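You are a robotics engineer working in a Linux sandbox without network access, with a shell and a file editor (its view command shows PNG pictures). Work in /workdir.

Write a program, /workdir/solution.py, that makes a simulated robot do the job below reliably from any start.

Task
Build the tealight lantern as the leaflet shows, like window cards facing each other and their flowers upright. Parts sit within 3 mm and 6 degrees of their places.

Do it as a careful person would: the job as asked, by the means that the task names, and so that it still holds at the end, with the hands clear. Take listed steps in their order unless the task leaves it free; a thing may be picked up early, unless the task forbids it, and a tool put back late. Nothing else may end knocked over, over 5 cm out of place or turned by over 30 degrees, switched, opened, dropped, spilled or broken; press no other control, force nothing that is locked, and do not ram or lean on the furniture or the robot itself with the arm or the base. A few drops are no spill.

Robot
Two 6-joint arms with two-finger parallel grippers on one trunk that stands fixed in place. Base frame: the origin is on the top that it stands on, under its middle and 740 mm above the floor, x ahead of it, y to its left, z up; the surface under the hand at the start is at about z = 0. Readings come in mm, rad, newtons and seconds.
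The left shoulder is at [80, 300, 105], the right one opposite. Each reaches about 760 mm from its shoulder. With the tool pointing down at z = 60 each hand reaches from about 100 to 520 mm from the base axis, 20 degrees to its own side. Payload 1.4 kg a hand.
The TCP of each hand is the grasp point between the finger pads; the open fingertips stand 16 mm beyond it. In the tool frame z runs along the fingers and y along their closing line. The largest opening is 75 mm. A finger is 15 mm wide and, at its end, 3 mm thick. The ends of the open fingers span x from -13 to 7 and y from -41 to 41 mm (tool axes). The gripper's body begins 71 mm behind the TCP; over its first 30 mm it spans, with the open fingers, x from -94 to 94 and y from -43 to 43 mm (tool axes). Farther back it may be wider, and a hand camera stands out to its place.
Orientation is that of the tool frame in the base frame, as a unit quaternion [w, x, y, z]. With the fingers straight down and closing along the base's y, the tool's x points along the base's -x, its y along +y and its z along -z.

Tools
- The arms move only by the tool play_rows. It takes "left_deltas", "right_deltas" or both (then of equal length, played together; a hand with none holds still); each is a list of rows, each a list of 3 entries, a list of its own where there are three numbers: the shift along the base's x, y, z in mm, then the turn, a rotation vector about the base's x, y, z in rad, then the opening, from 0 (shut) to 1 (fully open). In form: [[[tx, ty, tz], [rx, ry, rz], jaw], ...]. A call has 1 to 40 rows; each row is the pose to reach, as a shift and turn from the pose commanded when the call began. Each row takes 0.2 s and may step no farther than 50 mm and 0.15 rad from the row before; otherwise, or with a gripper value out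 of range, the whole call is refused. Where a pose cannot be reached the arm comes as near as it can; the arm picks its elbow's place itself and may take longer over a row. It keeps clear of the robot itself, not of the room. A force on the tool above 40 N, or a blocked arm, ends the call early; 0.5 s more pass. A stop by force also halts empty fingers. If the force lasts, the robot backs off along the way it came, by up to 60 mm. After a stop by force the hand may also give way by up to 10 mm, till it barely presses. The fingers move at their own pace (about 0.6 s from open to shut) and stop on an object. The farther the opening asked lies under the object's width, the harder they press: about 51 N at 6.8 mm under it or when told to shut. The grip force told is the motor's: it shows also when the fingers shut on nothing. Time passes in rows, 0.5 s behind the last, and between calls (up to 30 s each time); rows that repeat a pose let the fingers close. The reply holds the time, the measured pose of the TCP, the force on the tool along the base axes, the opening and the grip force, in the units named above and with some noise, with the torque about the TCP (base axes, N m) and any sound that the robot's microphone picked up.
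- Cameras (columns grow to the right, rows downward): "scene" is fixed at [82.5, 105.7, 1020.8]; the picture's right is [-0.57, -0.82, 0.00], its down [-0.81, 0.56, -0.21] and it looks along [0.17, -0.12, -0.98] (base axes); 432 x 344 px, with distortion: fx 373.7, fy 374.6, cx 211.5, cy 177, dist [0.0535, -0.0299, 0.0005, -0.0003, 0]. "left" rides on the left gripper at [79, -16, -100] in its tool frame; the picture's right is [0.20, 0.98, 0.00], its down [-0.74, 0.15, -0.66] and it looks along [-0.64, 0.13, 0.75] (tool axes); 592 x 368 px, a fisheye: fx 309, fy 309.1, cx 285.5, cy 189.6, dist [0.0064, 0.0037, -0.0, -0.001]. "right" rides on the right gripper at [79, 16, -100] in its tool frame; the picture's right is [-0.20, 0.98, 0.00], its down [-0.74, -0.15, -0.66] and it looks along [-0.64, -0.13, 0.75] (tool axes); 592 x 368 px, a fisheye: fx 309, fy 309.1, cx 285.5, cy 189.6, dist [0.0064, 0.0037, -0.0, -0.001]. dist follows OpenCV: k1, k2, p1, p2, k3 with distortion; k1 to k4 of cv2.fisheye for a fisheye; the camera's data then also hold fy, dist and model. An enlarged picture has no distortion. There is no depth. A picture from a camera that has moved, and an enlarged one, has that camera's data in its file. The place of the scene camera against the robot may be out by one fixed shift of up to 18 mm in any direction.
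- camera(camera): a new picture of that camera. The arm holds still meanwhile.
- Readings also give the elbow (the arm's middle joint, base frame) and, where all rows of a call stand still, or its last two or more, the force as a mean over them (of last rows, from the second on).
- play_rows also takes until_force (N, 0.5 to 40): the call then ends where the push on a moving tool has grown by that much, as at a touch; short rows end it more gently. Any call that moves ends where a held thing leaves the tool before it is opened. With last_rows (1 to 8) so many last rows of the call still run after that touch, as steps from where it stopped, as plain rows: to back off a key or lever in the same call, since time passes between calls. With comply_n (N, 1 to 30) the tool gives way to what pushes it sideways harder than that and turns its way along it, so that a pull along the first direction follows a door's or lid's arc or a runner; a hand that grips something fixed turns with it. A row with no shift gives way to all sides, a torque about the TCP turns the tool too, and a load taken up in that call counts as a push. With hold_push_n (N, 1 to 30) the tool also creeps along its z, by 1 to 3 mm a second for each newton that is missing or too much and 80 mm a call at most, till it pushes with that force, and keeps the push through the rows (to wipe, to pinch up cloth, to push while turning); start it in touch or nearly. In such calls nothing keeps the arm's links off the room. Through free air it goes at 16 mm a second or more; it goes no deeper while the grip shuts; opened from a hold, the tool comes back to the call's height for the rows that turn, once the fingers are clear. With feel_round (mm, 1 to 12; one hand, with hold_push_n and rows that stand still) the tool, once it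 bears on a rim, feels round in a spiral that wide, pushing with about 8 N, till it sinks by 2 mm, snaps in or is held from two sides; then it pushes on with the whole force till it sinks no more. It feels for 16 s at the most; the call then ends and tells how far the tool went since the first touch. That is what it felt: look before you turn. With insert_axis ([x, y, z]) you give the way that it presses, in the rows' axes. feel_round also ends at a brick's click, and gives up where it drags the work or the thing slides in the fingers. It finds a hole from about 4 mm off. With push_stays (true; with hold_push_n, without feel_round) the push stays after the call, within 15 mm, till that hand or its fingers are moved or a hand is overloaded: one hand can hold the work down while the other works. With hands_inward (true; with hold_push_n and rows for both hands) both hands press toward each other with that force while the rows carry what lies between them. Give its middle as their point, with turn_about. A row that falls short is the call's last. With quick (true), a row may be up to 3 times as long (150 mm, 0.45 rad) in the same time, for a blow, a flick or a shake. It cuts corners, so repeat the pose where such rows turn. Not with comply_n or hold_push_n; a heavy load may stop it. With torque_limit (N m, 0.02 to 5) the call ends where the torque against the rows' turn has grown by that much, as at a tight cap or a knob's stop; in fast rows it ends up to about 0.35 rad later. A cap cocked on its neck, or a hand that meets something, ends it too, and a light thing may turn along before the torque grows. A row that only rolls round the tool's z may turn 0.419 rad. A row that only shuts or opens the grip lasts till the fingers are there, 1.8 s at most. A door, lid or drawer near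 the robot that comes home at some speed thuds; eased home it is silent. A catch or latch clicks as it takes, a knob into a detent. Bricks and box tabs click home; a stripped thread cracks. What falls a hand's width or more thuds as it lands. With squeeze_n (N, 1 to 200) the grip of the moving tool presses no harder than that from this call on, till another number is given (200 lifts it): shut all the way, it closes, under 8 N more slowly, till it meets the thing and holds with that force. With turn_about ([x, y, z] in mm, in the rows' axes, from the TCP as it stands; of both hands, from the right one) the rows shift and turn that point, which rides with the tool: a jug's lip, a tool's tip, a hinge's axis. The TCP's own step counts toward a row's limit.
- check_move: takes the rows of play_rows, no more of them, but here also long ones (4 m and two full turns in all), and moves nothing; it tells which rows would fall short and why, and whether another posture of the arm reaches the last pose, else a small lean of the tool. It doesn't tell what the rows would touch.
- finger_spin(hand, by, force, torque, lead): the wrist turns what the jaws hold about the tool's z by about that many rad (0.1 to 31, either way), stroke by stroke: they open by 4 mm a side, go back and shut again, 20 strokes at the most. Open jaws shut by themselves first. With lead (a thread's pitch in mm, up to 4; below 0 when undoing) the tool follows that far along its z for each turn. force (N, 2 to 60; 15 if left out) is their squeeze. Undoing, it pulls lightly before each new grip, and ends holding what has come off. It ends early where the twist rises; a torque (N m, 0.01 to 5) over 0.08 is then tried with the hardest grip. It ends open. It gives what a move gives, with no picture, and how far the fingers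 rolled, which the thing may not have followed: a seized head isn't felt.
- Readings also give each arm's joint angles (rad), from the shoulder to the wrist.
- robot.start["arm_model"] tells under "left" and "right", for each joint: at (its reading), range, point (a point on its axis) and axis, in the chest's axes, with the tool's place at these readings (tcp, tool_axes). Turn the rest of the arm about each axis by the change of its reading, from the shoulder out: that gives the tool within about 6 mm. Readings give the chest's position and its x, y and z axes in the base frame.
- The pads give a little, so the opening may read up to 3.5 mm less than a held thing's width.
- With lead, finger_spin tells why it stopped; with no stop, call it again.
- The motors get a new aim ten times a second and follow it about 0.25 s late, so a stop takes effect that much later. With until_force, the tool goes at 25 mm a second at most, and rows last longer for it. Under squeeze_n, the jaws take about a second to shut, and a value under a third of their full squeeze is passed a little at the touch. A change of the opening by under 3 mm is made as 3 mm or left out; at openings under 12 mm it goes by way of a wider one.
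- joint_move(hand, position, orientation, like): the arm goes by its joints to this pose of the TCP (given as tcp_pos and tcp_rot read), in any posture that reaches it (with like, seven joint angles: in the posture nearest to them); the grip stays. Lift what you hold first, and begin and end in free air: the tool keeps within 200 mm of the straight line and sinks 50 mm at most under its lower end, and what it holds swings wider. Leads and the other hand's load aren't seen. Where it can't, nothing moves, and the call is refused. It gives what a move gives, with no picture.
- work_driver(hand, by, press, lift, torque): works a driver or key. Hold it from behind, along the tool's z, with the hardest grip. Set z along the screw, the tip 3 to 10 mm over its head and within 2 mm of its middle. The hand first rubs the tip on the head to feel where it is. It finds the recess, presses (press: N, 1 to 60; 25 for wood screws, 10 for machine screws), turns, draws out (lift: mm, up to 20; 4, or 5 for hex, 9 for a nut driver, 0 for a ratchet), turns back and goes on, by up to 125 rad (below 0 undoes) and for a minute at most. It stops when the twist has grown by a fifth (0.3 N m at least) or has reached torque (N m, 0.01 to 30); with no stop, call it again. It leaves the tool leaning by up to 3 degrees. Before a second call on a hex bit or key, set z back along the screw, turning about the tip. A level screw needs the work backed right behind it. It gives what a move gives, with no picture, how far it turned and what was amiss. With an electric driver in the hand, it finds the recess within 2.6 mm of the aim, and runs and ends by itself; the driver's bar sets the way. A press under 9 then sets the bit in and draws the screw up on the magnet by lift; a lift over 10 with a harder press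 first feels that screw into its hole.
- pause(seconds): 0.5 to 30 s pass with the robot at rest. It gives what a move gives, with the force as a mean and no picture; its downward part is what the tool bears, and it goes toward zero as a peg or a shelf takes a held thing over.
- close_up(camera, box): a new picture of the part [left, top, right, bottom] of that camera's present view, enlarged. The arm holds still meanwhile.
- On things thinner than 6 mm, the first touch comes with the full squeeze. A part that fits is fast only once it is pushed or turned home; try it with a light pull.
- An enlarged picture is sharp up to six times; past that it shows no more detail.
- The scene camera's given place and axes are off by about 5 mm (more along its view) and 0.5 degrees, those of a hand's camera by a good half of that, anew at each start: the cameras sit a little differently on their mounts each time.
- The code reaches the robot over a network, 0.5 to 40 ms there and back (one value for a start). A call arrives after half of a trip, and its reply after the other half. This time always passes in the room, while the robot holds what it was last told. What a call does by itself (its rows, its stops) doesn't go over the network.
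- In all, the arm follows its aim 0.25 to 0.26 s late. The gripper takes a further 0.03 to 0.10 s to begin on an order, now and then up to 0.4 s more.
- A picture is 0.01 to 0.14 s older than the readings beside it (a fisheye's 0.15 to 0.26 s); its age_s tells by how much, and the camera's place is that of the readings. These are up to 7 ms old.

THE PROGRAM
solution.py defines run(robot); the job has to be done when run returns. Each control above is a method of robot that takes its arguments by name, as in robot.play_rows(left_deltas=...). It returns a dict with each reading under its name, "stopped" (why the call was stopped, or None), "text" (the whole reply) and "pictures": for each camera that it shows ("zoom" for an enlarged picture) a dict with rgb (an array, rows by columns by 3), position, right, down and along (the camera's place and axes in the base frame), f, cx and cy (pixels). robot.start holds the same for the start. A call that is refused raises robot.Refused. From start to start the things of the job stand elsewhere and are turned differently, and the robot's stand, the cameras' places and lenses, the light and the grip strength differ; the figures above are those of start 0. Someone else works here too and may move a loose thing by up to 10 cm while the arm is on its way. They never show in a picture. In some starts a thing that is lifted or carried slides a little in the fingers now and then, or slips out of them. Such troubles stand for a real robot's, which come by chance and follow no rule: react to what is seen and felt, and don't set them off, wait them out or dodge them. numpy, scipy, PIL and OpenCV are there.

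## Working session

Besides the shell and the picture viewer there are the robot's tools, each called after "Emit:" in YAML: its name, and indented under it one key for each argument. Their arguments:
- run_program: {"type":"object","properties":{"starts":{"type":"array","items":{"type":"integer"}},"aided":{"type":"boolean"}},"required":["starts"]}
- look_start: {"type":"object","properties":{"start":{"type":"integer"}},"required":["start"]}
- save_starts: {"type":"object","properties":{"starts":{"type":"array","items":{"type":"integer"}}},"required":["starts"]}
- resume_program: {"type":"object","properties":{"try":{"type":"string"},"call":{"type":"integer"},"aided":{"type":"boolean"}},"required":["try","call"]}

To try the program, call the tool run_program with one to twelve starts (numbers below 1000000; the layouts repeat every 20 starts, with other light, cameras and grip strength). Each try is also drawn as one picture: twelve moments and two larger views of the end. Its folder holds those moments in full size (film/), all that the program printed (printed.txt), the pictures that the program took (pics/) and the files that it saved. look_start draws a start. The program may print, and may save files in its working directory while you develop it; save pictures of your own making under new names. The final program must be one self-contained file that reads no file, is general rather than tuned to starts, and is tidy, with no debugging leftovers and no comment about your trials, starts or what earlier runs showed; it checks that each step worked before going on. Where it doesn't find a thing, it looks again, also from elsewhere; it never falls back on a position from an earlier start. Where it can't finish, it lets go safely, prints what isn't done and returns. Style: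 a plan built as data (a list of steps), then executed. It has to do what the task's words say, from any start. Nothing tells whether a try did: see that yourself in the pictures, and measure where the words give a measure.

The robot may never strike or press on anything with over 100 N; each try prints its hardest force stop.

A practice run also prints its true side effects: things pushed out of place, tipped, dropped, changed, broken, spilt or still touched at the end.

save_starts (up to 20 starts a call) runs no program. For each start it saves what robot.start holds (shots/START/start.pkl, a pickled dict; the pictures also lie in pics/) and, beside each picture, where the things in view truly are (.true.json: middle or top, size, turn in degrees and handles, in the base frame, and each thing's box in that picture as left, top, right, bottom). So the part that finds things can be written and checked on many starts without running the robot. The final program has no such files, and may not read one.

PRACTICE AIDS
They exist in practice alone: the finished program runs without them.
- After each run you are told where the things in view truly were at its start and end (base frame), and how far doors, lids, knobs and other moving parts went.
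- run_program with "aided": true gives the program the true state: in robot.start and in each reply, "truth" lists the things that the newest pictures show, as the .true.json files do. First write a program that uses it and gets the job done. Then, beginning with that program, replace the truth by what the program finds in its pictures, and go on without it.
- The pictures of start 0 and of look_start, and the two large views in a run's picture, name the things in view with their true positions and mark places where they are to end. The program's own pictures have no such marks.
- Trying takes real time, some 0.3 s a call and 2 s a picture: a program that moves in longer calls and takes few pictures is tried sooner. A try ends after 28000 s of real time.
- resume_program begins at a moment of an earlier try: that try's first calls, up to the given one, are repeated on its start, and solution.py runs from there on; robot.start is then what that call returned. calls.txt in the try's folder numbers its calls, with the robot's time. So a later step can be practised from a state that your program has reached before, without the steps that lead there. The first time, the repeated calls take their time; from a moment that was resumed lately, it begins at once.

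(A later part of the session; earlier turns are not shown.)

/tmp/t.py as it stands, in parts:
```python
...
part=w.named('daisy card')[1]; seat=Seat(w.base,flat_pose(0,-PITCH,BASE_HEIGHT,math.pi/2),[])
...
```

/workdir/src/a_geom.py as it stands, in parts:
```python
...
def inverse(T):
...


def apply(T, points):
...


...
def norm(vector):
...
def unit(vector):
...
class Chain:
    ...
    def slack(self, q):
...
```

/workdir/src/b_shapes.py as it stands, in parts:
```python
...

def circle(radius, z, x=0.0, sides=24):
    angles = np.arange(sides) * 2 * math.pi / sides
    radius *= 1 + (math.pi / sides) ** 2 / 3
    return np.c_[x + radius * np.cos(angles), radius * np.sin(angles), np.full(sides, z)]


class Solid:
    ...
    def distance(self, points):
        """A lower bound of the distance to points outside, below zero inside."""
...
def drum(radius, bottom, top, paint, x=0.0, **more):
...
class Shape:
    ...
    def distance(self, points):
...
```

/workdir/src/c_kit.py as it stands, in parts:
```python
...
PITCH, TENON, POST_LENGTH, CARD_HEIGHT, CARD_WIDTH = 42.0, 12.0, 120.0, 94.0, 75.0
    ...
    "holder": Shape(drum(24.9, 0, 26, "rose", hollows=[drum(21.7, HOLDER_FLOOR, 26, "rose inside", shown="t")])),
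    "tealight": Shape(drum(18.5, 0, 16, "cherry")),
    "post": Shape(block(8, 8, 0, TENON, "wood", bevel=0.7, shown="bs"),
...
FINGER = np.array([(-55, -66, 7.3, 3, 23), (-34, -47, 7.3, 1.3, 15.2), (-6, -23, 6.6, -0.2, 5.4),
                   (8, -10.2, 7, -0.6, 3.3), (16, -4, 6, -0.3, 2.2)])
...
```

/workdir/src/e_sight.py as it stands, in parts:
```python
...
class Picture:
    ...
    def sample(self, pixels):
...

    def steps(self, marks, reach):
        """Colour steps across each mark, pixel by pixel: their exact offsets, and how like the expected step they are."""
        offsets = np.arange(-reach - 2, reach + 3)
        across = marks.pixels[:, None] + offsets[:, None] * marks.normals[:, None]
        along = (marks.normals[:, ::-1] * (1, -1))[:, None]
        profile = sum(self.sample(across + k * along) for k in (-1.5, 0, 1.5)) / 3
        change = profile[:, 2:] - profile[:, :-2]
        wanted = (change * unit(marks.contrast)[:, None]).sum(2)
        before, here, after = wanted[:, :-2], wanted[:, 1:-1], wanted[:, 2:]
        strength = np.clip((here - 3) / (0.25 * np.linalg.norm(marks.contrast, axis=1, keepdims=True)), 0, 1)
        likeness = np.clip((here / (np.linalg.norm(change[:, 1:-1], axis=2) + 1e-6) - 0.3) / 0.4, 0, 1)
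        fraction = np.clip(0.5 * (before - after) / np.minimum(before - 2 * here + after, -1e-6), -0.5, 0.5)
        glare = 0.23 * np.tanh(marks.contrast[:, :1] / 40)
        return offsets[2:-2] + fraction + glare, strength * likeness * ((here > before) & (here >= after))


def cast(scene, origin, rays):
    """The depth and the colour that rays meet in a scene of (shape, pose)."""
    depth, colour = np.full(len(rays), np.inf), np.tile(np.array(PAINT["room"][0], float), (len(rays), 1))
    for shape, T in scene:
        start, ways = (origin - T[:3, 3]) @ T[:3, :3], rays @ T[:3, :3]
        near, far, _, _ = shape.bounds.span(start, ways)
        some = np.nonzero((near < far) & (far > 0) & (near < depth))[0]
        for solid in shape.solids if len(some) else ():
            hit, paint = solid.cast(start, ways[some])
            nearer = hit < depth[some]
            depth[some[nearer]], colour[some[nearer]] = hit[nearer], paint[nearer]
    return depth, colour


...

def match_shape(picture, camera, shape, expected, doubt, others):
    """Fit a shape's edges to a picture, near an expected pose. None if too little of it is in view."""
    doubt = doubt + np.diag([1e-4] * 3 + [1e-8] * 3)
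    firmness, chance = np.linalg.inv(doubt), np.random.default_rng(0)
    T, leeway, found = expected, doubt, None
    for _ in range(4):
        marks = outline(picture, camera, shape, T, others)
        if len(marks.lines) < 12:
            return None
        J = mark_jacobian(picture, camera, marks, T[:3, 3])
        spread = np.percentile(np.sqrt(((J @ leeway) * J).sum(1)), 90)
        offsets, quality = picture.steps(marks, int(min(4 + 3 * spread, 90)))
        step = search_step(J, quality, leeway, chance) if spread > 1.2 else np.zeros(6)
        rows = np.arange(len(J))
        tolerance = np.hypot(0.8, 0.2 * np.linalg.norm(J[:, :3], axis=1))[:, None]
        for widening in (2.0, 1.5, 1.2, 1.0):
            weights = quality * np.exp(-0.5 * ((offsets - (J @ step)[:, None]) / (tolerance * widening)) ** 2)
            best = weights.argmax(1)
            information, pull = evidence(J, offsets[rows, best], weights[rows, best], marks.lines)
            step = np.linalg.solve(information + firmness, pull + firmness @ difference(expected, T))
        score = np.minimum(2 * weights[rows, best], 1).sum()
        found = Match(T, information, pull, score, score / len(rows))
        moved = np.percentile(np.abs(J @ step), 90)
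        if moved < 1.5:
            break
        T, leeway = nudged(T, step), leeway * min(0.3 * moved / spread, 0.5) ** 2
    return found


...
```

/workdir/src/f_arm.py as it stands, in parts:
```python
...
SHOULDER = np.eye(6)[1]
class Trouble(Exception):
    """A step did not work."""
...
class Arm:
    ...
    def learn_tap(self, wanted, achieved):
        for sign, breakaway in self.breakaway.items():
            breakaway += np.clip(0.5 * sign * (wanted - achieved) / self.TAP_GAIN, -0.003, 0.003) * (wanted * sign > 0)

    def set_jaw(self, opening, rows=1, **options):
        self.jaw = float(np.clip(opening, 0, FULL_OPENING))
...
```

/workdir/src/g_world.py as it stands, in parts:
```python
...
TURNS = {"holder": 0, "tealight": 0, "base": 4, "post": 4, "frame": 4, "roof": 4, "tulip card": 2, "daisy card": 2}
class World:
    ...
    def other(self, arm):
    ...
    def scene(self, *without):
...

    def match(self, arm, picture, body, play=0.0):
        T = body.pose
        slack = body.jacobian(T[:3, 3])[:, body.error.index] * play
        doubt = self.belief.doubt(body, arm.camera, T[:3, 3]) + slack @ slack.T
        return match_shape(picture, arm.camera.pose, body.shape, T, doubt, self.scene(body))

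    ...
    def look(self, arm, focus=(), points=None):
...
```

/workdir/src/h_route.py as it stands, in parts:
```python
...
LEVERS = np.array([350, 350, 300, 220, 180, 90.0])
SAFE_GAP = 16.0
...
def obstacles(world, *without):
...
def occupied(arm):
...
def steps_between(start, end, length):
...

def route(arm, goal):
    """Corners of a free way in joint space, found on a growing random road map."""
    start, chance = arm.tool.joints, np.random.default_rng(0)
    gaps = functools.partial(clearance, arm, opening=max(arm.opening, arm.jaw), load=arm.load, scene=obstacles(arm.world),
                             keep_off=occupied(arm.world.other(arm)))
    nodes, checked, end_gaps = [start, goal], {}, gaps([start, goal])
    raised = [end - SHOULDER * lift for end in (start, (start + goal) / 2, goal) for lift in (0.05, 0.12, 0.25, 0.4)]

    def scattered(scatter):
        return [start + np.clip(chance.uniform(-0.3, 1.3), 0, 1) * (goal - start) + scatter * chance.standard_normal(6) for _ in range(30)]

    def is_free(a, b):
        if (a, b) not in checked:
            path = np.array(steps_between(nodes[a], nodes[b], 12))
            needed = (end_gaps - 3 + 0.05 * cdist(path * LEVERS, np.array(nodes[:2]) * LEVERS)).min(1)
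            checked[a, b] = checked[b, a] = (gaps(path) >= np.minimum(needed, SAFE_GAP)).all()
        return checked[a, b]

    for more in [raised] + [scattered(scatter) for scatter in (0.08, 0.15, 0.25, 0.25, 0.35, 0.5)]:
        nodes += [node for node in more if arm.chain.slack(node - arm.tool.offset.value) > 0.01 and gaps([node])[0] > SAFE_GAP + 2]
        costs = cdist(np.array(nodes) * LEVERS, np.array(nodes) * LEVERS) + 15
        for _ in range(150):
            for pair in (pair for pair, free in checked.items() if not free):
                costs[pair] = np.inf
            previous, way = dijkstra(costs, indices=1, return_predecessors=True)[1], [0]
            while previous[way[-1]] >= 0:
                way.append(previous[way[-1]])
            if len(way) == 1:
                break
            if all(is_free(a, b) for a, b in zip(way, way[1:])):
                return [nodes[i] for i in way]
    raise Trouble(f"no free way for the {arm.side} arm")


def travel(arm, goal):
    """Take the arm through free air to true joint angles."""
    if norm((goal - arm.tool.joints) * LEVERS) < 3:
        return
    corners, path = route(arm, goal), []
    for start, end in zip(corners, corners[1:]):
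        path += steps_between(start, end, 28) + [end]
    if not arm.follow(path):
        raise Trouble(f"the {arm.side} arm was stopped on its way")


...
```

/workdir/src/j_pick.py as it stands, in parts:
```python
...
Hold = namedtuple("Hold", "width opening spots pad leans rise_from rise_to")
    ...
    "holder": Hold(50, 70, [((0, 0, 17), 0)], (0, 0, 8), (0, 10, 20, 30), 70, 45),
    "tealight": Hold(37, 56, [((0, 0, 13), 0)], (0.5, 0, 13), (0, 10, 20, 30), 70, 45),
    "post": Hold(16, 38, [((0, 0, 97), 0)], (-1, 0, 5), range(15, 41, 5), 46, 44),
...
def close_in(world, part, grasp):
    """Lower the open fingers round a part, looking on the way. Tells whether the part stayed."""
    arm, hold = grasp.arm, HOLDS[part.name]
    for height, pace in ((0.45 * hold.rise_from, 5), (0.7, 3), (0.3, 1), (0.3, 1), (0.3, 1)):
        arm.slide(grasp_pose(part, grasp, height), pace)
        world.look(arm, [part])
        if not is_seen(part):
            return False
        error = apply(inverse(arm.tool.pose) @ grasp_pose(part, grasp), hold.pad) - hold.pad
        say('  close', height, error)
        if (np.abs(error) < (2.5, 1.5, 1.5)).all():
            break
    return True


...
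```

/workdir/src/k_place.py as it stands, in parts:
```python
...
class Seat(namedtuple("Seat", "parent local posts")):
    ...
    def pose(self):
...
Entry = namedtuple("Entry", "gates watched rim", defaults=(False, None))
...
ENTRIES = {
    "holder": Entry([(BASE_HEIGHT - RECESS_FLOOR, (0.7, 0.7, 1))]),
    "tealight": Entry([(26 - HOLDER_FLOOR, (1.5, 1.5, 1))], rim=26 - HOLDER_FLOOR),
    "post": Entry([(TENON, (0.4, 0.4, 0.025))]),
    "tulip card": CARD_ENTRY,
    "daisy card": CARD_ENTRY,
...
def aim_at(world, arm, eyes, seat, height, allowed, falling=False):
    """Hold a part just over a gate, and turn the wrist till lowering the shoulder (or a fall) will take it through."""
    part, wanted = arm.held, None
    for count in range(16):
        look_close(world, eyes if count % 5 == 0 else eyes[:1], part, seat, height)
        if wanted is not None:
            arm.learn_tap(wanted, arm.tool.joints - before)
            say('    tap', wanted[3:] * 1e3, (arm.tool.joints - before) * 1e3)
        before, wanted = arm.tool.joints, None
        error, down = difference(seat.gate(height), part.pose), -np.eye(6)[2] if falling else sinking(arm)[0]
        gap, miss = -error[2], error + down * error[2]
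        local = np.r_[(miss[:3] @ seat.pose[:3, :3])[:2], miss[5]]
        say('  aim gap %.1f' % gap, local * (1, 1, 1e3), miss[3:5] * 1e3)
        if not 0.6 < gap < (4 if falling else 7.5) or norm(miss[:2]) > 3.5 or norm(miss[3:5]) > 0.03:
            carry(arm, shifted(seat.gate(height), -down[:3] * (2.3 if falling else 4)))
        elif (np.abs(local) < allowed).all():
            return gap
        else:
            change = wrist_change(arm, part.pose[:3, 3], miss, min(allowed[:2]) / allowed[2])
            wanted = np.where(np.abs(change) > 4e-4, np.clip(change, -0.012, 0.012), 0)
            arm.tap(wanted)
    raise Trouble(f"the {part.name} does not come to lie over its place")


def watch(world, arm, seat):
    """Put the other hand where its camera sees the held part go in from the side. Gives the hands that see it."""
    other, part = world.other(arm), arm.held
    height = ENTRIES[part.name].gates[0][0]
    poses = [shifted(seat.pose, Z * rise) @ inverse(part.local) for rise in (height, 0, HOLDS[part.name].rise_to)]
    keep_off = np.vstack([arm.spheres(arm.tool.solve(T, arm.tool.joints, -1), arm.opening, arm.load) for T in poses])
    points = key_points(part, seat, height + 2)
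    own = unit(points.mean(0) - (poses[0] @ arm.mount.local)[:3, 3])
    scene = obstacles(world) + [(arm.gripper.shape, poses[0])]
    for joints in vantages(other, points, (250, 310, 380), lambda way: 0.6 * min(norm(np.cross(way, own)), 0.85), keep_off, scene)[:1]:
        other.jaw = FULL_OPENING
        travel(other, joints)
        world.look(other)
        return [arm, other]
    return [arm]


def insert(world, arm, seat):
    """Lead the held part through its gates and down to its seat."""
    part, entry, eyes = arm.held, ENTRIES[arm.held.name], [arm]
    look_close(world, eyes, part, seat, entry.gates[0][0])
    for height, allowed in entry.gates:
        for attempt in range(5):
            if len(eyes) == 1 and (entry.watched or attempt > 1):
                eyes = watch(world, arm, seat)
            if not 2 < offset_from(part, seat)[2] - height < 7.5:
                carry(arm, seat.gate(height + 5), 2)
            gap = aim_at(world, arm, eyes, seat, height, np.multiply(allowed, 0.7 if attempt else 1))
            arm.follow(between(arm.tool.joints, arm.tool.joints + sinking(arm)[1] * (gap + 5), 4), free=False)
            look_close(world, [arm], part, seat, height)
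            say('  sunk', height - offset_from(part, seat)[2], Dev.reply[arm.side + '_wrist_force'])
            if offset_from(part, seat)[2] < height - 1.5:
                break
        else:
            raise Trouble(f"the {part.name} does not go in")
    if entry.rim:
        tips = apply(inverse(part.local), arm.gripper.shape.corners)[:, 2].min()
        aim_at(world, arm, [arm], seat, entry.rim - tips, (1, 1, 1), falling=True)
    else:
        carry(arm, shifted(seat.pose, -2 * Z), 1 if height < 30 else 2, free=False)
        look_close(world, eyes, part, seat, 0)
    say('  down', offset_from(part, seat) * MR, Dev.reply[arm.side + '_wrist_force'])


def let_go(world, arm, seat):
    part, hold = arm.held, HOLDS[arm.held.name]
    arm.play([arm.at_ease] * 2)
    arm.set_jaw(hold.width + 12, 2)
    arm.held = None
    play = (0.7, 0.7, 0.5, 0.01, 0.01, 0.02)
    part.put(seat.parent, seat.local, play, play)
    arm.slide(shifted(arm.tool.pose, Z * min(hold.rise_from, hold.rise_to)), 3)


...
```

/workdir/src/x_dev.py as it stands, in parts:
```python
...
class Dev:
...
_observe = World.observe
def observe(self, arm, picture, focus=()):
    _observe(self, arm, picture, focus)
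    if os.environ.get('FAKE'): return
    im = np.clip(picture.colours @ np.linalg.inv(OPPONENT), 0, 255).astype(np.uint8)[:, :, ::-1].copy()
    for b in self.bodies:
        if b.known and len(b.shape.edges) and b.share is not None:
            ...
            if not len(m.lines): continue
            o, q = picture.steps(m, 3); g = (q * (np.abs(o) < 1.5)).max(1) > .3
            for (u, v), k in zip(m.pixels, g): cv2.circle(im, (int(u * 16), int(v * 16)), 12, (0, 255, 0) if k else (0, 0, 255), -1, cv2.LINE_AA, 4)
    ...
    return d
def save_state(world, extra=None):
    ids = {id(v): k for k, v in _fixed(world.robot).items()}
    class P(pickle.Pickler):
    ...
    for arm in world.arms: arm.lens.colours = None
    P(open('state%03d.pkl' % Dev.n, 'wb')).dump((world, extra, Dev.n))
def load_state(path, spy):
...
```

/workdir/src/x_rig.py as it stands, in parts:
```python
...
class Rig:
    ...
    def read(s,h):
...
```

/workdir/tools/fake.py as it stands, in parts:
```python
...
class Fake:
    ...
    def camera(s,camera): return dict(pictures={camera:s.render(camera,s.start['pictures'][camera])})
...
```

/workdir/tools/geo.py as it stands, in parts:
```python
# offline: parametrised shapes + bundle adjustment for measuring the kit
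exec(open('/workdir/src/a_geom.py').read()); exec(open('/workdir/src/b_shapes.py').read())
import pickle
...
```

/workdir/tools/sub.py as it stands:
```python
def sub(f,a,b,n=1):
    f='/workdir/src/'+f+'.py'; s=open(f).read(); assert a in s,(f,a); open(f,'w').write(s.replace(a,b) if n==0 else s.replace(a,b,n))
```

```bash
cd /workdir && export OMP_NUM_THREADS=1 OPENBLAS_NUM_THREADS=1; python - <<'E'
exec(open('/workdir/tools/sub.py').read())
s=open('/workdir/src/h_route.py').read()
a=s.index('def route(arm, goal):'); b=s.index('def travel(')
s=s[:a]+'''def route(arm, goal):
    """Corners of a free way in joint space, found on a road map that grows, and makes do with less room, round by round."""
    start, chance = arm.tool.joints, np.random.default_rng(0)
    gaps = functools.partial(clearance, arm, opening=max(arm.opening, arm.jaw), load=arm.load, scene=obstacles(arm.world),
                             keep_off=occupied(arm.world.other(arm)))
    nodes, lacks, end_gaps = [start, goal], {}, gaps([start, goal])

    def lack(a, b):
        """The share of the wanted room that is missing on the way between two nodes."""
        if (a, b) not in lacks:
            path = np.array(steps_between(nodes[a], nodes[b], 12))
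            wanted = np.minimum((end_gaps - 3 + 0.05 * cdist(path * LEVERS, np.array(nodes[:2]) * LEVERS)).min(1), SAFE_GAP)
            lacks[a, b] = lacks[b, a] = ((wanted - gaps(path)) / np.maximum(wanted, 4)).max()
        return lacks[a, b]

    more = [end - SHOULDER * lift for end in (start, (start + goal) / 2, goal) for lift in (0.05, 0.12, 0.25, 0.4)]
    for scatter, bearable in ((0.08, 0.1), (0.15, 0.1), (0.25, 0.2), (0.1, 0.3), (0.35, 0.4), (0.5, 0.5), (0, 0.6)):
        nodes += [node for node in more if arm.chain.slack(node - arm.tool.offset.value) > 0.01 and gaps([node])[0] > SAFE_GAP + 2]
        costs = cdist(np.array(nodes) * LEVERS, np.array(nodes) * LEVERS) + 15
        for _ in range(100):
            for pair in (pair for pair, share in lacks.items() if share > bearable):
                costs[pair] = np.inf
            previous, way = dijkstra(costs, indices=1, return_predecessors=True)[1], [0]
            while previous[way[-1]] >= 0:
                way.append(previous[way[-1]])
            if len(way) == 1:
                break
            if all(lack(a, b) <= bearable for a, b in zip(way, way[1:])):
                return [nodes[i] for i in way]
        more = [start + np.clip(chance.uniform(-0.3, 1.3), 0, 1) * (goal - start) + scatter * chance.standard_normal(6) for _ in range(30)]
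    raise Trouble(f"no free way for the {arm.side} arm")


'''+s[b:]
open('/workdir/src/h_route.py','w').write(s)

s=open('/workdir/src/e_sight.py').read()
a=s.index('    def steps(self'); b=s.index('def cast(scene')
s=s[:a]+'''    def steps(self, marks, reach, leniency=0.0):
        """Colour steps across each mark, pixel by pixel: their exact offsets, and how like the expected step they are.

        Any clear step counts as much as leniency at least."""
        offsets = np.arange(-reach - 2, reach + 3)
        across = marks.pixels[:, None] + offsets[:, None] * marks.normals[:, None]
        along = (marks.normals[:, ::-1] * (1, -1))[:, None]
        profile = sum(self.sample(across + k * along) for k in (-1.5, 0, 1.5)) / 3
        change = profile[:, 2:] - profile[:, :-2]
        size, change = np.linalg.norm(change, axis=2), change[:, 1:-1]
        before, here, after = size[:, :-2], size[:, 1:-1], size[:, 2:]
        wanted = (change * unit(marks.contrast)[:, None]).sum(2)
        strength = np.clip((wanted - 3) / (0.25 * np.linalg.norm(marks.contrast, axis=1, keepdims=True)), 0, 1)
        likeness = np.clip((wanted / (here + 1e-6) - 0.3) / 0.4, 0, 1)
        quality = np.maximum(strength * likeness, leniency * np.clip((here - 4) / 8, 0, 1))
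        fraction = np.clip(0.5 * (before - after) / np.minimum(before - 2 * here + after, -1e-6), -0.5, 0.5)
        glare = 0.23 * np.tanh(change[:, :, 0] / 20)
        return offsets[2:-2] + fraction + glare, quality * ((here > before) & (here >= after))


'''+s[b:]
open('/workdir/src/e_sight.py','w').write(s)
sub('e_sight','def match_shape(picture, camera, shape, expected, doubt, others):','def match_shape(picture, camera, shape, expected, doubt, others, leniency=0.0):')
sub('e_sight','int(min(4 + 3 * spread, 90)))','int(min(4 + 3 * spread, 90)), leniency)')
sub('g_world','''        return match_shape(picture, arm.camera.pose, body.shape, T, doubt, self.scene(body))''','''        return match_shape(picture, arm.camera.pose, body.shape, T, doubt, self.scene(body), 0.45 * self.is_shaded(body))''')
sub('g_world','''    def match(self''','''    def is_shaded(self, body):
        """Whether a hand is so near a part that its faces may show in other shades than usual."""
        hands = apply(inverse(body.pose), [arm.tool.pose[:3, 3] for arm in self.arms])
        return body.name in TURNS and body.shape.bounds.distance(hands).min() < 50

    def match(self''')
sub('b_shapes','sides=24','sides=32')
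sub('c_kit','drum(18.5, 0, 16','drum(18.8, 0, 16')
sub('j_pick','"tealight": Hold(37, 56, [((0, 0, 13), 0)], (0.5, 0, 13)','"tealight": Hold(37.5, 56, [((0, 0, 14), 0)], (1, 0, 14)')
sub('j_pick','if (np.abs(error) < (2.5, 1.5, 1.5)).all():','if (np.abs(error) < (2.5, 1.5, min(1.5, (FINGER[-1, 0] - hold.pad[2]) / 2))).all():')
sub('j_pick','(0.7, 3), (0.3, 1), (0.3, 1), (0.3, 1)):','(0.7, 3), *[(0.2, 1)] * 6):')
sub('k_place','"post": Entry([(TENON, (0.4, 0.4, 0.025))]),','"post": Entry([(TENON, (0.35, 0.35, 0.025))], watched=True),')
sub('k_place','world.look(other)','world.look(other, [part])')
sub('k_place','entry.rim - tips, (1, 1, 1)','entry.rim - tips - 1.5, (0.8, 0.8, 1)')
sub('k_place','(4 if falling else 7.5)','(3 if falling else 7.5)')
sub('k_place','(2.3 if falling else 4)','(2 if falling else 4)')
sub('k_place','''    arm.held = None
''','''    if ENTRIES[part.name].rim:
        arm.set_jaw(hold.width - 4, 2)
    arm.held = None
''')
sub('k_place','arm.set_jaw(hold.width + 12, 2)','arm.set_jaw(hold.width + (3 if ENTRIES[part.name].rim else 12), 2)')
sub('f_arm','''0.003) * (wanted * sign > 0)
''','''0.003) * (wanted * sign > 0)
            breakaway.clip(-0.004, 0.018, out=breakaway)
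''')
sub('x_dev','''    _observe(self, arm, picture, focus)
    if os''','''    if focus and not os.environ.get('FAKE'):
        c = picture.colours; picture.colours = None
        save_state(self, (arm, picture, focus, cv2.imencode('.png', [p for p in Dev.last['pictures'].values()][0]['rgb'])[1], Dev.last.get('truth')), 'look'); picture.colours = c
    _observe(self, arm, picture, focus)
    if os''')
sub('x_dev','picture.steps(m, 3)','picture.steps(m, 3, .45 * self.is_shaded(b))')
sub('x_dev','def save_state(world, extra=None):','def save_state(world, extra=None, kind="state"):')
sub('x_dev',"'state%03d.pkl' % Dev.n","kind + '%03d.pkl' % Dev.n")
E
sed -i '$ d' /tmp/t.py; echo "t=time.time(); print(route(arm,goal),time.time()-t)" >> /tmp/t.py; python /tmp/t.py | tail -1; tools/build.sh src/x_dev.py src/x_exp6.py;  timeout 570 python tools/fake.py 9 > /tmp/fake.txt 2>&1; grep -v "look\|  at \| off \|tap\|aim\|close" /tmp/fake/dev.txt | cut -c1-130 | tail -22
```

```text
[array([-0.16, -0.22,  1.98,  1.47,  1.06, -1.75]), array([ 0.24, -0.07,  1.77,  1.44,  1.4 , -0.46]), array([ 0.73, -0.06,  1.42,  1.48,  1.94,  0.51]), array([0.93, 0.01, 1.36, 1.44, 1.98, 0.87])] 0.910794734954834
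1560 solution.py
269 339s   down [ 0.26 -0.02 -2.12 -0.11 -1.08 -0.12] [0, 0, 0]
273 343s done daisy card [ 0.26 -1.14 -1.71 -2.3   0.87 -1.51]
273 343s grasp daisy card right merit 19.2 lean 30
281 355s   opening 2 0
283 357s   held [ 0.14 -0.01  0.13 -0.43  1.81  2.52] 2 1.0
292 372s   sunk 4.888369124102013 [0, 0, 0]
298 375s   sunk 4.9585775611864875 [0, 0, 0]
301 381s   down [ 0.05  0.57 -1.89  1.15 -0.58 -2.31] [0, 0, 0]
305 385s done daisy card [-0.04 -1.1  -1.11  5.54 -1.51 -1.11]
305 385s grasp frame left merit 19.3 lean 15
313 397s   opening 21 0
315 401s   held [-0.05  0.02  0.09 -1.87  0.58 -0.58] 21 0.9754248322600557
324 414s   sunk 5.039569950488897 [0, 0, 0]
327 416s   down [-0.2   0.24 -1.95 -0.41 -0.91  0.69] [0, 0, 0]
331 420s done frame [-0.16  0.21 -1.75 -0.52 -1.68  0.2 ]
331 420s grasp roof right merit 24.1 lean 20
339 433s   opening 22.4 0
341 437s   held [-0.03  0.17  0.02  2.99 -1.66 -1.09] 22.4 0.9706012497629428
352 451s   sunk 4.744442326310448 [0, 0, 0]
355 452s   down [ 0.22 -0.26 -2.08 -0.22  0.96 -0.23] [0, 0, 0]
359 456s done roof [ 0.04 -0.32 -1.56  0.3  -0.26 -1.03]
359 456s pics 169
```

Emit:
run_program:
  starts: [1,9,2,3]
  aided: true

```text
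start 1: the program ran to its end; ended at 655 s after 417 calls; force stops 0; side effects: none; picture: runs/012_start1/film.png
truly, at the start (base frame, mm): lantern base middle [315.0, 76.0, 18.0], turned -90.0 degrees; frosted holder middle [434.0, 201.0, 21.0], turned -126.0 degrees; cherry tealight middle [481.0, -28.0, 17.0], turned -32.0 degrees; grooved post middle [275.0, 216.0, 70.0], turned -90.0 degrees; grooved post middle [355.0, 216.0, 70.0], turned -90.0 degrees; grooved post middle [275.0, -64.0, 70.0], turned -90.0 degrees; grooved post middle [355.0, -64.0, 70.0], turned -90.0 degrees; tulip window card middle [250.0, 331.0, 57.0], turned -90.0 degrees; tulip window card middle [250.0, -179.0, 57.0], turned -90.0 degrees; daisy window card middle [315.0, 331.0, 57.0], turned -90.0 degrees; daisy window card middle [315.0, -179.0, 57.0], turned -90.0 degrees; square frame middle [432.0, 358.0, 15.0], turned -117.0 degrees; lantern roof middle [431.0, -221.0, 39.0], turned 5.0 degrees; blue project board middle [350.0, 76.0, 11.0], turned -90.0 degrees; leaflet middle [634.0, 50.0, 133.0], turned -90.0 degrees
truly, at the end (base frame, mm): lantern base middle [315.0, 76.0, 18.0], turned -90.0 degrees; grooved post middle [273.0, 118.0, 76.0], turned -90.0 degrees; grooved post middle [357.0, 118.0, 76.0], turned -90.0 degrees; grooved post middle [273.0, 34.0, 76.0], turned -90.0 degrees; grooved post middle [357.0, 34.0, 76.0], turned 0.0 degrees; tulip window card middle [357.0, 77.0, 75.0], turned 90.0 degrees; tulip window card middle [272.0, 76.0, 75.0], turned -90.0 degrees; daisy window card middle [314.0, 118.0, 75.0], turned -180.0 degrees; daisy window card middle [315.0, 34.0, 75.0], turned 0.0 degrees; square frame middle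 [315.0, 76.0, 130.0], turned 180.0 degrees; lantern roof middle [315.0, 76.0, 159.0], turned 90.0 degrees; blue project board middle [350.0, 76.0, 11.0], turned -90.0 degrees; leaflet middle [634.0, 50.0, 133.0], turned -90.0 degrees

start 9: the program ran to its end; ended at 113 s after 86 calls; force stops 0; side effects: lantern cup is still touched; lantern light is still touched; picture: runs/012_start9/film.png
truly, at the start (base frame, mm): lantern base middle [266.0, -37.0, 18.0], turned -90.0 degrees; frosted holder middle [407.0, -36.0, 21.0], turned 54.0 degrees; cherry tealight middle [432.0, -120.0, 17.0], turned -132.0 degrees; grooved post middle [225.0, 103.0, 70.0], turned -90.0 degrees; grooved post middle [305.0, 104.0, 70.0], turned -90.0 degrees; grooved post middle [227.0, -177.0, 70.0], turned -90.0 degrees; grooved post middle [307.0, -176.0, 70.0], turned -90.0 degrees; tulip window card middle [200.0, 218.0, 57.0], turned -90.0 degrees; tulip window card middle [204.0, -292.0, 57.0], turned -90.0 degrees; daisy window card middle [265.0, 218.0, 57.0], turned -90.0 degrees; daisy window card middle [269.0, -292.0, 57.0], turned -90.0 degrees; square frame middle [371.0, 291.0, 15.0], turned 169.0 degrees; lantern roof middle [359.0, -279.0, 39.0], turned -102.0 degrees; blue project board middle [301.0, -36.0, 11.0], turned -90.0 degrees; leaflet middle [584.0, -50.0, 133.0], turned -90.0 degrees
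truly, at the end (base frame, mm): lantern base middle [266.0, -37.0, 18.0], turned -90.0 degrees; frosted holder middle [265.0, -36.0, 36.0], turned 135.0 degrees; cherry tealight middle [264.0, -36.0, 46.0], turned 27.0 degrees; grooved post middle [225.0, 103.0, 70.0], turned -90.0 degrees; grooved post middle [305.0, 104.0, 70.0], turned -90.0 degrees; grooved post middle [227.0, -177.0, 70.0], turned -90.0 degrees; grooved post middle [307.0, -176.0, 70.0], turned -90.0 degrees; tulip window card middle [203.0, 218.0, 56.0], turned -90.0 degrees; tulip window card middle [206.0, -292.0, 56.0], turned -90.0 degrees; daisy window card middle [268.0, 218.0, 56.0], turned -90.0 degrees; daisy window card middle [271.0, -292.0, 56.0], turned -90.0 degrees; square frame middle [371.0, 291.0, 15.0], turned 169.0 degrees; lantern roof middle [359.0, -279.0, 38.0], turned -102.0 degrees; blue project board middle [301.0, -36.0, 11.0], turned -90.0 degrees; leaflet middle [584.0, -50.0, 133.0], turned -90.0 degrees

start 2: the program ran to its end; ended at 747 s after 515 calls; force stops 0; side effects: none; picture: runs/012_start2/film.png
truly, at the start (base frame, mm): lantern base middle [326.0, -50.0, 18.0], turned -90.0 degrees; frosted holder middle [470.0, -22.0, 21.0], turned 165.0 degrees; cherry tealight middle [489.0, 71.0, 17.0], turned 40.0 degrees; grooved post middle [286.0, 90.0, 70.0], turned -90.0 degrees; grooved post middle [366.0, 90.0, 70.0], turned -90.0 degrees; grooved post middle [286.0, -190.0, 70.0], turned -90.0 degrees; grooved post middle [366.0, -190.0, 70.0], turned -90.0 degrees; tulip window card middle [262.0, 205.0, 57.0], turned -90.0 degrees; tulip window card middle [262.0, -305.0, 57.0], turned -90.0 degrees; daisy window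 card middle [327.0, 205.0, 57.0], turned -90.0 degrees; daisy window card middle [327.0, -305.0, 57.0], turned -90.0 degrees; square frame middle [428.0, 201.0, 15.0], turned -79.0 degrees; lantern roof middle [456.0, -275.0, 39.0], turned -90.0 degrees; blue project board middle [361.0, -50.0, 11.0], turned -90.0 degrees; leaflet middle [634.0, -50.0, 133.0], turned -90.0 degrees
truly, at the end (base frame, mm): lantern base middle [326.0, -50.0, 18.0], turned -90.0 degrees; grooved post middle [284.0, -8.0, 76.0], turned -180.0 degrees; grooved post middle [368.0, -8.0, 76.0], turned 0.0 degrees; grooved post middle [284.0, -92.0, 76.0], turned -90.0 degrees; grooved post middle [368.0, -92.0, 76.0], turned -90.0 degrees; tulip window card middle [284.0, -50.0, 75.0], turned 89.0 degrees; daisy window card middle [325.0, -8.0, 75.0], turned 0.0 degrees; daisy window card middle [326.0, -93.0, 75.0], turned 0.0 degrees; square frame middle [326.0, -50.0, 130.0], turned -90.0 degrees; lantern roof middle [326.0, -50.0, 159.0], turned -90.0 degrees; blue project board middle [361.0, -50.0, 11.0], turned -90.0 degrees; leaflet middle [634.0, -50.0, 133.0], turned -90.0 degrees

start 3: the program ran to its end; ended at 690 s after 437 calls; force stops 0; side effects: none; picture: runs/012_start3/film.png
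truly, at the start (base frame, mm): lantern base middle [270.0, 75.0, 18.0], turned -90.0 degrees; frosted holder middle [392.0, 27.0, 21.0], turned 157.0 degrees; cherry tealight middle [381.0, -57.0, 17.0], turned 2.0 degrees; grooved post middle [231.0, 215.0, 70.0], turned -90.0 degrees; grooved post middle [311.0, 214.0, 70.0], turned -90.0 degrees; grooved post middle [308.0, -66.0, 70.0], turned -90.0 degrees; tulip window card middle [207.0, 330.0, 57.0], turned -90.0 degrees; tulip window card middle [203.0, -180.0, 57.0], turned -90.0 degrees; daisy window card middle [272.0, 330.0, 57.0], turned -90.0 degrees; daisy window card middle [268.0, -180.0, 57.0], turned -90.0 degrees; square frame middle [353.0, 297.0, 15.0], turned 9.0 degrees; lantern roof middle [388.0, -233.0, 39.0], turned 59.0 degrees; blue project board middle [305.0, 74.0, 11.0], turned -90.0 degrees; leaflet middle [584.0, 50.0, 133.0], turned -90.0 degrees
truly, at the end (base frame, mm): lantern base middle [270.0, 75.0, 18.0], turned -90.0 degrees; grooved post middle [228.0, 117.0, 76.0], turned 180.0 degrees; grooved post middle [312.0, 117.0, 76.0], turned -91.0 degrees; grooved post middle [227.0, 33.0, 76.0], turned -90.0 degrees; grooved post middle [311.0, 32.0, 76.0], turned -90.0 degrees; tulip window card middle [311.0, 75.0, 75.0], turned 90.0 degrees; tulip window card middle [227.0, 75.0, 75.0], turned -90.0 degrees; daisy window card middle [269.0, 117.0, 75.0], turned 180.0 degrees; daisy window card middle [269.0, 33.0, 75.0], turned 0.0 degrees; square frame middle [269.0, 75.0, 130.0], turned -91.0 degrees; lantern roof middle [269.0, 75.0, 159.0], turned 89.0 degrees; blue project board middle [305.0, 74.0, 11.0], turned -90.0 degrees; leaflet middle [584.0, 50.0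, 133.0], turned -90.0 degrees
```

View /workdir/runs/012_start1/film.png

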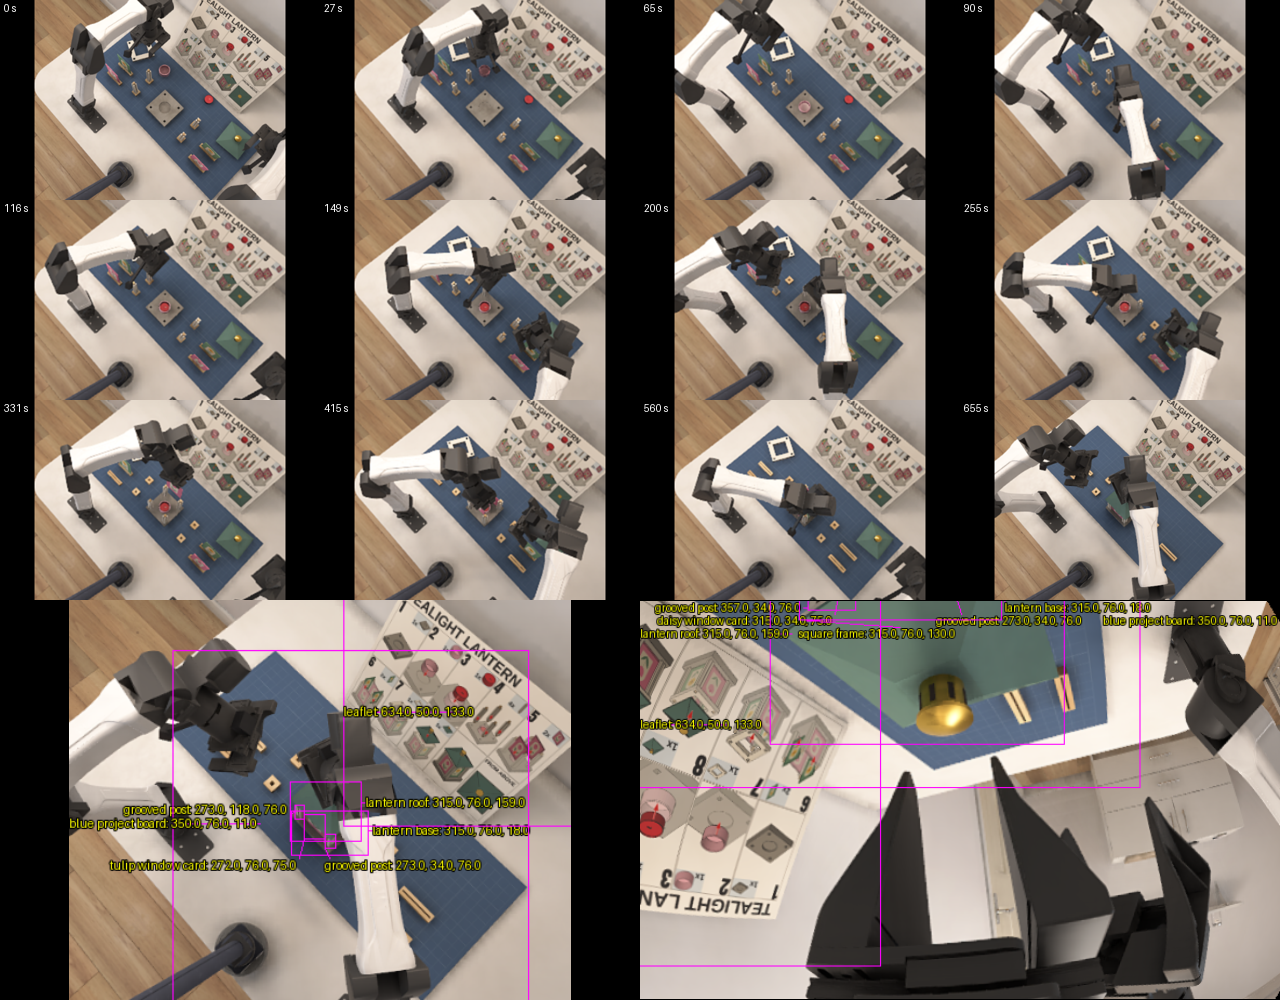

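```bash
cd /workdir && cp solution.py /workdir/tools/sol_012.py; cat > tools/brief.py <<'E'
import sys,re
for d in sys.argv[1:]:
    print('==',d); line=''; n=c=0
    for l in open(d+'/dev.txt'):
        w=l.split()
        if len(w)<3: continue
        k=w[2]; v=lambda i=0:[float(x) for x in re.findall(r'\[(.*?)\]',l)[i].replace(',',' ').split()]
        if k=='grasp': line+=' %s %s%s/%s'%(w[0],w[3][:4],w[-5][0].upper(),w[-1]); c=0
        elif k=='close': c+=1
        elif k=='opening': line+=' c%d o%s'%(c,w[3])
        elif k=='held': x=v(); line+=' h(%.1f %.1f %d)'%(x[0],x[2],x[4])
        elif k=='aim': n+=1; last=v()
        elif k=='sunk':
            line+=' a%d:%.1f'%(n,float(w[3]))+('(%.2f %.2f %d)'%tuple(last) if float(w[3])<1.5 else ''); n=0
        elif k=='down': x=v(); line+=(' a%d'%n if n else '')+' dn(%.1f %.1f %.1f)'%tuple(x[:3]); n=0
        elif k=='done': print(line,'=> %.1f %.1f %.1f'%tuple(v()[:3])); line=''
        elif k in('!','#'): line+=' '+' '.join(w[2:])[:90]
        elif 'Trouble:' in l or 'Error' in l: print(line,'a%d'%n,l.strip()[:150]); line=''
        elif k=='pics': print(line,l.strip())
E
python tools/brief.py runs/012_start*
```

```text
== runs/012_start1
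 8 holdL/0 c2 o48.2 h(0.3 -1.9 -47) a3:5.2 dn(-0.9 0.8 -0.4) => -1.1 0.6 -0.0
 34 tealR/20 c6 o36.6 h(-0.7 -0.7 -3) a1:7.0 a2 dn(-0.6 0.1 12.6) => -0.4 0.4 0.5
 66 postL/15 c2 o15.2 h(0.4 -0.1 7) a7:2.9 dn(-0.1 0.0 0.5) => 0.3 0.0 0.2
 105 postR/20 c3 o15.2 h(-0.5 -0.2 -6) a6:3.4 dn(0.2 0.2 0.5) => 0.3 0.2 0.3
 144 postL/15 c2 o15.2 h(-0.0 -0.2 3) a3:3.8 dn(-0.2 -0.1 0.4) => -0.1 -0.1 0.4
 174 postR/15 c2 o15.2 h(0.0 0.1 -3) a1:4.4 dn(-0.2 0.4 0.5) => -0.1 0.3 0.3
 200 tuliL/40 c2 o1.0 h(0.1 -0.0 11) a3:2.5 a2:3.9 dn(0.3 -1.1 0.7) => 0.1 0.1 0.2
 237 tuliL/30 c6 o1.0 h(-0.1 -0.2 13) a4:7.1 a3:6.0 dn(0.4 -1.0 0.8) => -0.3 0.1 0.0
 285 daisL/30 c2 o1.0 h(0.8 0.1 42) a1:5.2 a5:4.8 dn(0.1 -0.7 0.5) => -0.0 0.0 0.0
 323 daisL/35 c6 o1.0 h(-0.3 -0.0 0) a2:6.0 a2:5.8 dn(0.7 -0.1 1.9) => 0.1 -0.5 -0.6
 365 framL/10 c2 o20.1 h(-0.2 -0.2 0) a1:7.2 dn(-0.4 0.2 1.3) => -0.2 -0.1 0.9
 391 roofR/30 c2 o22.4 h(-1.4 -0.5 0) a1:5.9 dn(0.4 0.1 0.9) => 0.3 -0.2 0.5
 417 655s pics 198
== runs/012_start2
 12 holdR/20 c5 o48.8 h(-0.0 0.1 -6) a4:5.0 dn(-0.1 0.1 -0.3) => -0.5 0.2 0.1
 46 tealL/20 c8 o36.3 h(-0.2 0.3 -4) a3:3.3 a5 dn(0.6 0.2 16.1) => -0.6 0.8 0.9
 92 postL/25 c4 o15.2 h(0.2 -0.0 0) a8:2.5 dn(0.2 0.6 0.2) => 0.0 0.2 0.6
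 137 postR/15 c2 o15.2 h(0.4 0.1 1) a6:3.7 dn(0.0 0.0 0.5) => -0.0 -0.0 0.6
 174 postL/15 c2 o15.4 h(0.4 -0.3 -1) a3:3.3 dn(-0.4 -0.2 0.5) => -0.1 -0.2 0.5
 204 postR/15 c3 o15.2 h(0.1 -0.1 2) a5:4.0 dn(-0.2 -0.1 0.7) => -0.2 0.0 0.9
 240 tuliR/40 c8 o1.1 h(-0.2 -0.0 0) a8:7.2 a5:5.9 dn(-0.1 -0.7 0.6) => 0.2 0.1 0.1
 305 tuliR/30 c3 o1.1 h(-0.3 -0.1 14) a1:6.9 a3:6.8 dn(-0.6 -0.3 0.5) => -0.5 0.2 0.1
 341 daisL/40 c2 o1.1 h(0.1 -0.2 -3) a2:2.2 a5:3.3 dn(3.9 -0.9 0.3) => -0.8 -0.0 0.1
 382 daisR/30 c2 o1.1 h(-0.4 -0.1 0) a1:3.5 a4:4.5 dn(0.8 -0.3 0.4) => 0.1 0.0 0.0
 419 framL/20 427 framL/20 c2 o20.0 h(0.3 -0.1 -1) a14:7.3 dn(-0.2 -0.4 1.5) => 0.1 -0.2 1.1
 481 roofR/20 c4 o22.2 h(0.5 -0.3 0) a3:3.2 dn(-1.3 2.1 1.0) => -0.8 0.6 0.8
 515 747s pics 247
== runs/012_start3
 8 holdL/0 c2 o48.4 h(-0.7 -2.1 -43) a3:5.0 dn(-0.7 0.9 -0.2) => -0.8 0.8 -0.2
 34 tealR/0 37 tealR/0 c3 o36.2 h(0.1 -0.3 -11) a1:4.9 a2 dn(0.1 -0.5 10.5) => 2.1 0.7 1.4
 63 postL/15 c2 o15.2 h(0.3 -0.2 2) a5:6.0 dn(0.3 -0.4 1.1) => 0.1 0.2 0.3
 97 postR/15 c2 o15.2 h(-0.4 -1.3 -6) a7:4.9 dn(-2.4 0.2 0.2) => -0.2 0.0 0.5
 136 postL/15 c2 o15.3 h(0.3 -0.4 0) a6:5.2 dn(-0.1 -0.2 0.6) => -0.3 -0.2 1.5
 173 postR/15 c2 o15.2 h(-0.1 -0.3 -2) a6:4.7 dn(-2.1 -0.0 0.2) => -0.0 0.1 0.3
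 210 tuliL/30 c2 o1.0 h(-0.1 -0.2 19) a5:3.2 a3:3.1 dn(0.8 -0.6 0.5) => 0.5 -0.2 -0.2
 253 tuliR/30 c2 o1.0 h(0.3 -0.2 18) a3:2.0 a4:3.8 dn(-0.7 -0.9 0.5) => -0.5 0.2 0.1
 289 daisL/30 c2 o1.0 h(-0.3 -0.2 13) a3:4.6 a6:4.3 dn(-0.5 -0.5 0.5) => -0.5 -0.1 -0.0
 334 daisL/35 c3 o1.0 h(0.1 0.2 7) a2:6.4 a2:6.2 dn(0.0 -0.9 0.6) => -0.1 -0.0 0.0
 370 framL/5 c2 o20.0 h(0.1 -0.1 0) a2:5.5 dn(-0.7 -0.4 1.3) => -0.6 -0.2 0.9
 398 roofR/25 c2 o22.3 h(0.5 -0.9 -1) a7:5.9 dn(-0.3 0.7 0.9) => -0.2 0.1 0.6
 437 690s pics 207
== runs/012_start9
 6 holdR/0 c2 o48.8 h(0.6 0.1 -7) a5:5.1 dn(-0.9 -0.6 -0.1) => -1.0 -0.2 -0.0
 36 tealR/0 c3 o36.3 h(-0.7 0.4 -11) a1:6.5 a16 <run_path>.Trouble: the tealight does not come to lie over its place
 86 113s pics 39
```

```bash
cd /workdir && awk '$1>=46' runs/012_start9/dev.txt | grep "aim\|sunk" | cut -c1-90; awk '$1>=46 && $1<=92' runs/012_start2/dev.txt | grep "aim\|sunk\|close\|done" | cut -c1-90;  awk '$1>=240 && $1<=262' runs/012_start2/dev.txt | grep "close" | cut -c1-90; awk '$1>=427 && $1<=481' runs/012_start2/dev.txt | grep "aim\|tap" | cut -c1-90; grep "  at" runs/012_start1/dev.txt; du -sh runs/012_start1
```

```text
52 86s   aim gap 4.2 [ 0.15  1.13 -4.14] [ 11.56 -10.43]
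54 88s   sunk 6.516849691954725 [-0.9, 0.2, 1.0]
55 88s   aim gap 6.6 [-0.68  2.47 -5.07] [ 29.15 -22.89]
57 90s   aim gap 3.5 [0.08 1.45 2.33] [ 0.65 -2.85]
59 92s   aim gap 3.1 [ 0.43  1.41 -1.33] [-0.81 -4.27]
61 93s   aim gap 3.1 [0.45 1.19 0.38] [-1.17 -4.84]
63 95s   aim gap 3.1 [0.45 1.13 3.59] [-0.8  -4.85]
65 96s   aim gap 3.0 [0.5  1.15 1.62] [-1.39 -6.32]
67 98s   aim gap 2.9 [0.42 1.16 1.6 ] [-1.23 -6.58]
69 99s   aim gap 3.3 [0.64 1.13 1.23] [-2.17 -7.65]
71 100s   aim gap 3.2 [0.54 1.13 0.25] [-1.61 -5.29]
73 102s   aim gap 3.2 [0.56 1.12 0.09] [-1.71 -5.2 ]
75 104s   aim gap 3.2 [ 0.6   1.11 -0.14] [-1.88 -5.36]
77 105s   aim gap 3.2 [0.65 1.11 0.11] [-2.6  -5.61]
79 106s   aim gap 3.1 [0.66 1.13 0.48] [-2.61 -6.38]
81 108s   aim gap 3.1 [0.77 1.13 0.73] [-3.09 -8.02]
83 109s   aim gap 3.2 [0.89 1.13 1.15] [ -3.64 -10.48]
85 111s   aim gap 3.3 [1.07 1.1  0.92] [ -4.39 -11.65]
    aim_at(world, arm, [arm], seat, entry.rim - tips - 1.5, (0.8, 0.8, 1), falling=True)
  File "solution.py", line 1414, in aim_at
46 70s done holder [-0.47  0.2   0.14  0.62  0.42 -0.27]
51 85s   close 31.5 [ 4.83 -0.77 22.93]
53 87s   close 0.7 [-2.06  0.47 -4.04]
55 89s   close 0.2 [-3.46  0.03 -5.64]
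57 91s   close 0.2 [-0.07  0.2  -2.4 ]
59 92s   close 0.2 [-0.33  0.45 -2.18]
61 94s   close 0.2 [-0.78 -0.25 -2.01]
63 96s   close 0.2 [-1.56  0.24 -2.34]
65 97s   close 0.2 [-2.7   0.65 -3.32]
72 109s   aim gap 2.4 [ 1.91 -1.21 -4.1 ] [-11.62  -5.76]
74 111s   aim gap 3.0 [-1.55 -0.1  -8.34] [ 0.03 -0.57]
76 112s   aim gap 2.8 [-0.26 -0.17 -6.46] [-2.23 -4.31]
78 114s   sunk 3.3104789457445136 [-1.1, 0.5, 0.2]
79 114s   aim gap 4.6 [ 0.07 -0.24 -6.34] [-7.42 -7.89]
81 116s   aim gap -0.2 [-0.16 -0.65 -5.98] [-6.58 -8.35]
83 118s   aim gap 0.4 [-0.14 -0.8   3.37] [-2.05 -0.26]
85 119s   aim gap 2.7 [-1.03 -0.92 -0.72] [-3.27  5.35]
87 121s   aim gap 2.6 [-0.51 -0.16 -4.7 ] [-0.07  0.5 ]
92 127s done tealight [ -0.55   0.78   0.9  -15.32   7.76  -4.44]
245 349s   close 15.3 [4.   0.15 8.42]
247 351s   close 0.7 [-3.19  0.17 -2.81]
249 352s   close 0.2 [-3.31 -0.06 -3.43]
251 354s   close 0.2 [-3.24  0.16 -3.77]
253 356s   close 0.2 [-3.09  0.08 -3.73]
255 358s   close 0.2 [-3.03  0.04 -3.74]
257 359s   close 0.2 [-2.93 -0.15 -3.63]
259 361s   close 0.2 [-2.84 -0.21 -3.54]
444 650s   aim gap 1.4 [-0.89  1.34 -4.84] [-10.65  -5.83]
446 653s     tap [ 1.32  7.74 -7.31] [-1.27  1.14  0.23  1.39 13.01 -3.79]
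446 653s   aim gap 1.3 [ 1.5  -1.22 -4.39] [-19.39   4.53]
448 655s     tap [-1.35 -9.8  -1.8 ] [  0.79  -0.85  -0.04   0.33 -15.52   0.17]
448 655s   aim gap 1.3 [-0.31  1.48  0.78] [-10.98  -7.94]
450 657s     tap [-2.16  7.11 -1.15] [-0.68  0.43 -0.11 -0.34 12.2  -2.79]
450 657s   aim gap 1.6 [ 1.1  -0.87 -0.47] [-17.87   2.45]
452 659s     tap [-1.71 -6.85  1.49] [  0.63   0.02  -0.11  -4.04 -12.98   2.22]
452 659s   aim gap 1.5 [-1.37  0.85  1.84] [-7.57 -6.64]
455 661s     tap [2.3  7.67 0.  ] [-0.18  0.5  -0.   10.84  9.13 -0.36]
455 661s   aim gap 1.0 [ 1.19  1.41 -5.66] [-20.67  -4.39]
457 663s     tap [-5.43  1.91 -6.35] [-0.25 -0.63 -0.2  -5.48 -0.01 -6.01]
457 663s   aim gap 1.8 [ 0.51 -0.16  4.29] [-16.78  -0.08]
459 665s     tap [-2.35 -1.77  5.05] [ 0.04 -0.03 -0.01  1.48 -4.1   6.22]
459 665s   aim gap 1.5 [ 0.6   1.01 -0.35] [-15.49  -6.01]
461 667s     tap [-3.92  2.43 -0.97] [-0.37 -0.18 -0.08 -0.96  4.61 -1.32]
461 667s   aim gap 1.8 [ 0.97 -0.07 -0.61] [-17.42  -1.66]
463 669s     tap [-2.86 -3.16  0.  ] [ 0.13  0.08  0.04 -7.61 -5.89 -0.23]
463 669s   aim gap 2.1 [-1.39 -0.28  1.46] [-8.62 -2.69]
466 671s     tap [4.75 3.   0.59] [-0.38  0.14  0.18 11.36  1.67  1.73]
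466 671s   aim gap 1.4 [ 0.78  1.57 -4.92] [-17.88  -7.14]
468 673s     tap [-4.57  3.84 -6.14] [ 0.18 -0.47 -0.11 -5.26  4.14 -6.65]
468 673s   aim gap 2.1 [ 0.41 -0.44  4.6 ] [-16.47   0.53]
470 675s     tap [-1.54 -2.65  5.62] [-0.02 -0.15 -0.52  0.48 -2.11  5.01]
470 675s   aim gap 2.2 [0.49 0.07 1.2 ] [-15.46  -2.84]
472 677s     tap [-2.03 -1.05  1.61] [-0.01 -0.14  0.09 -0.22 -1.68  0.26]
472 677s   aim gap 2.2 [0.34 0.29 1.68] [-14.43  -4.17]
417 655s   at base [-35.04  -0.02   7.91] [-0.02 -0.02 -0.02]
417 655s   at board [347.16  76.55   0.  ] [0.   0.   0.08]
417 655s   at holder [-36.07  -0.54  22.15] [ 0.02 -0.02 -0.46]
417 655s   at tealight [-37.06  -0.81  27.78] [ 0.11 -0.26 40.53]
417 655s   at frame [-35.26   0.16 123.73] [-0.12 -0.07 -0.01]
417 655s   at roof [-34.99   0.   129.19] [-0.01 -0.02  0.1 ]
417 655s   at post [ 7.27 41.63 15.78] [ 0.   -0.02 -2.2 ]
417 655s   at post [-77.39  42.34  16.09] [ 0.   -0.1  -0.27]
417 655s   at post [-76.79 -42.4   15.87] [-0.47  0.07 91.07]
417 655s   at post [  7.32 -41.7   15.9 ] [-0.07 -0.08 90.43]
417 655s   at daisy card [-35.25  42.01  28.01] [  0.19  -0.16 -89.9 ]
417 655s   at tulip card [ 6.75  0.52 28.15] [   0.04    0.11 -179.63]
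417 655s   at tulip card [-77.15   0.72  28.09] [   0.38    0.19 -179.64]
417 655s   at daisy card [-35.58 -42.17  27.31] [  0.09  -0.08 -90.16]
243M	runs/012_start1
```

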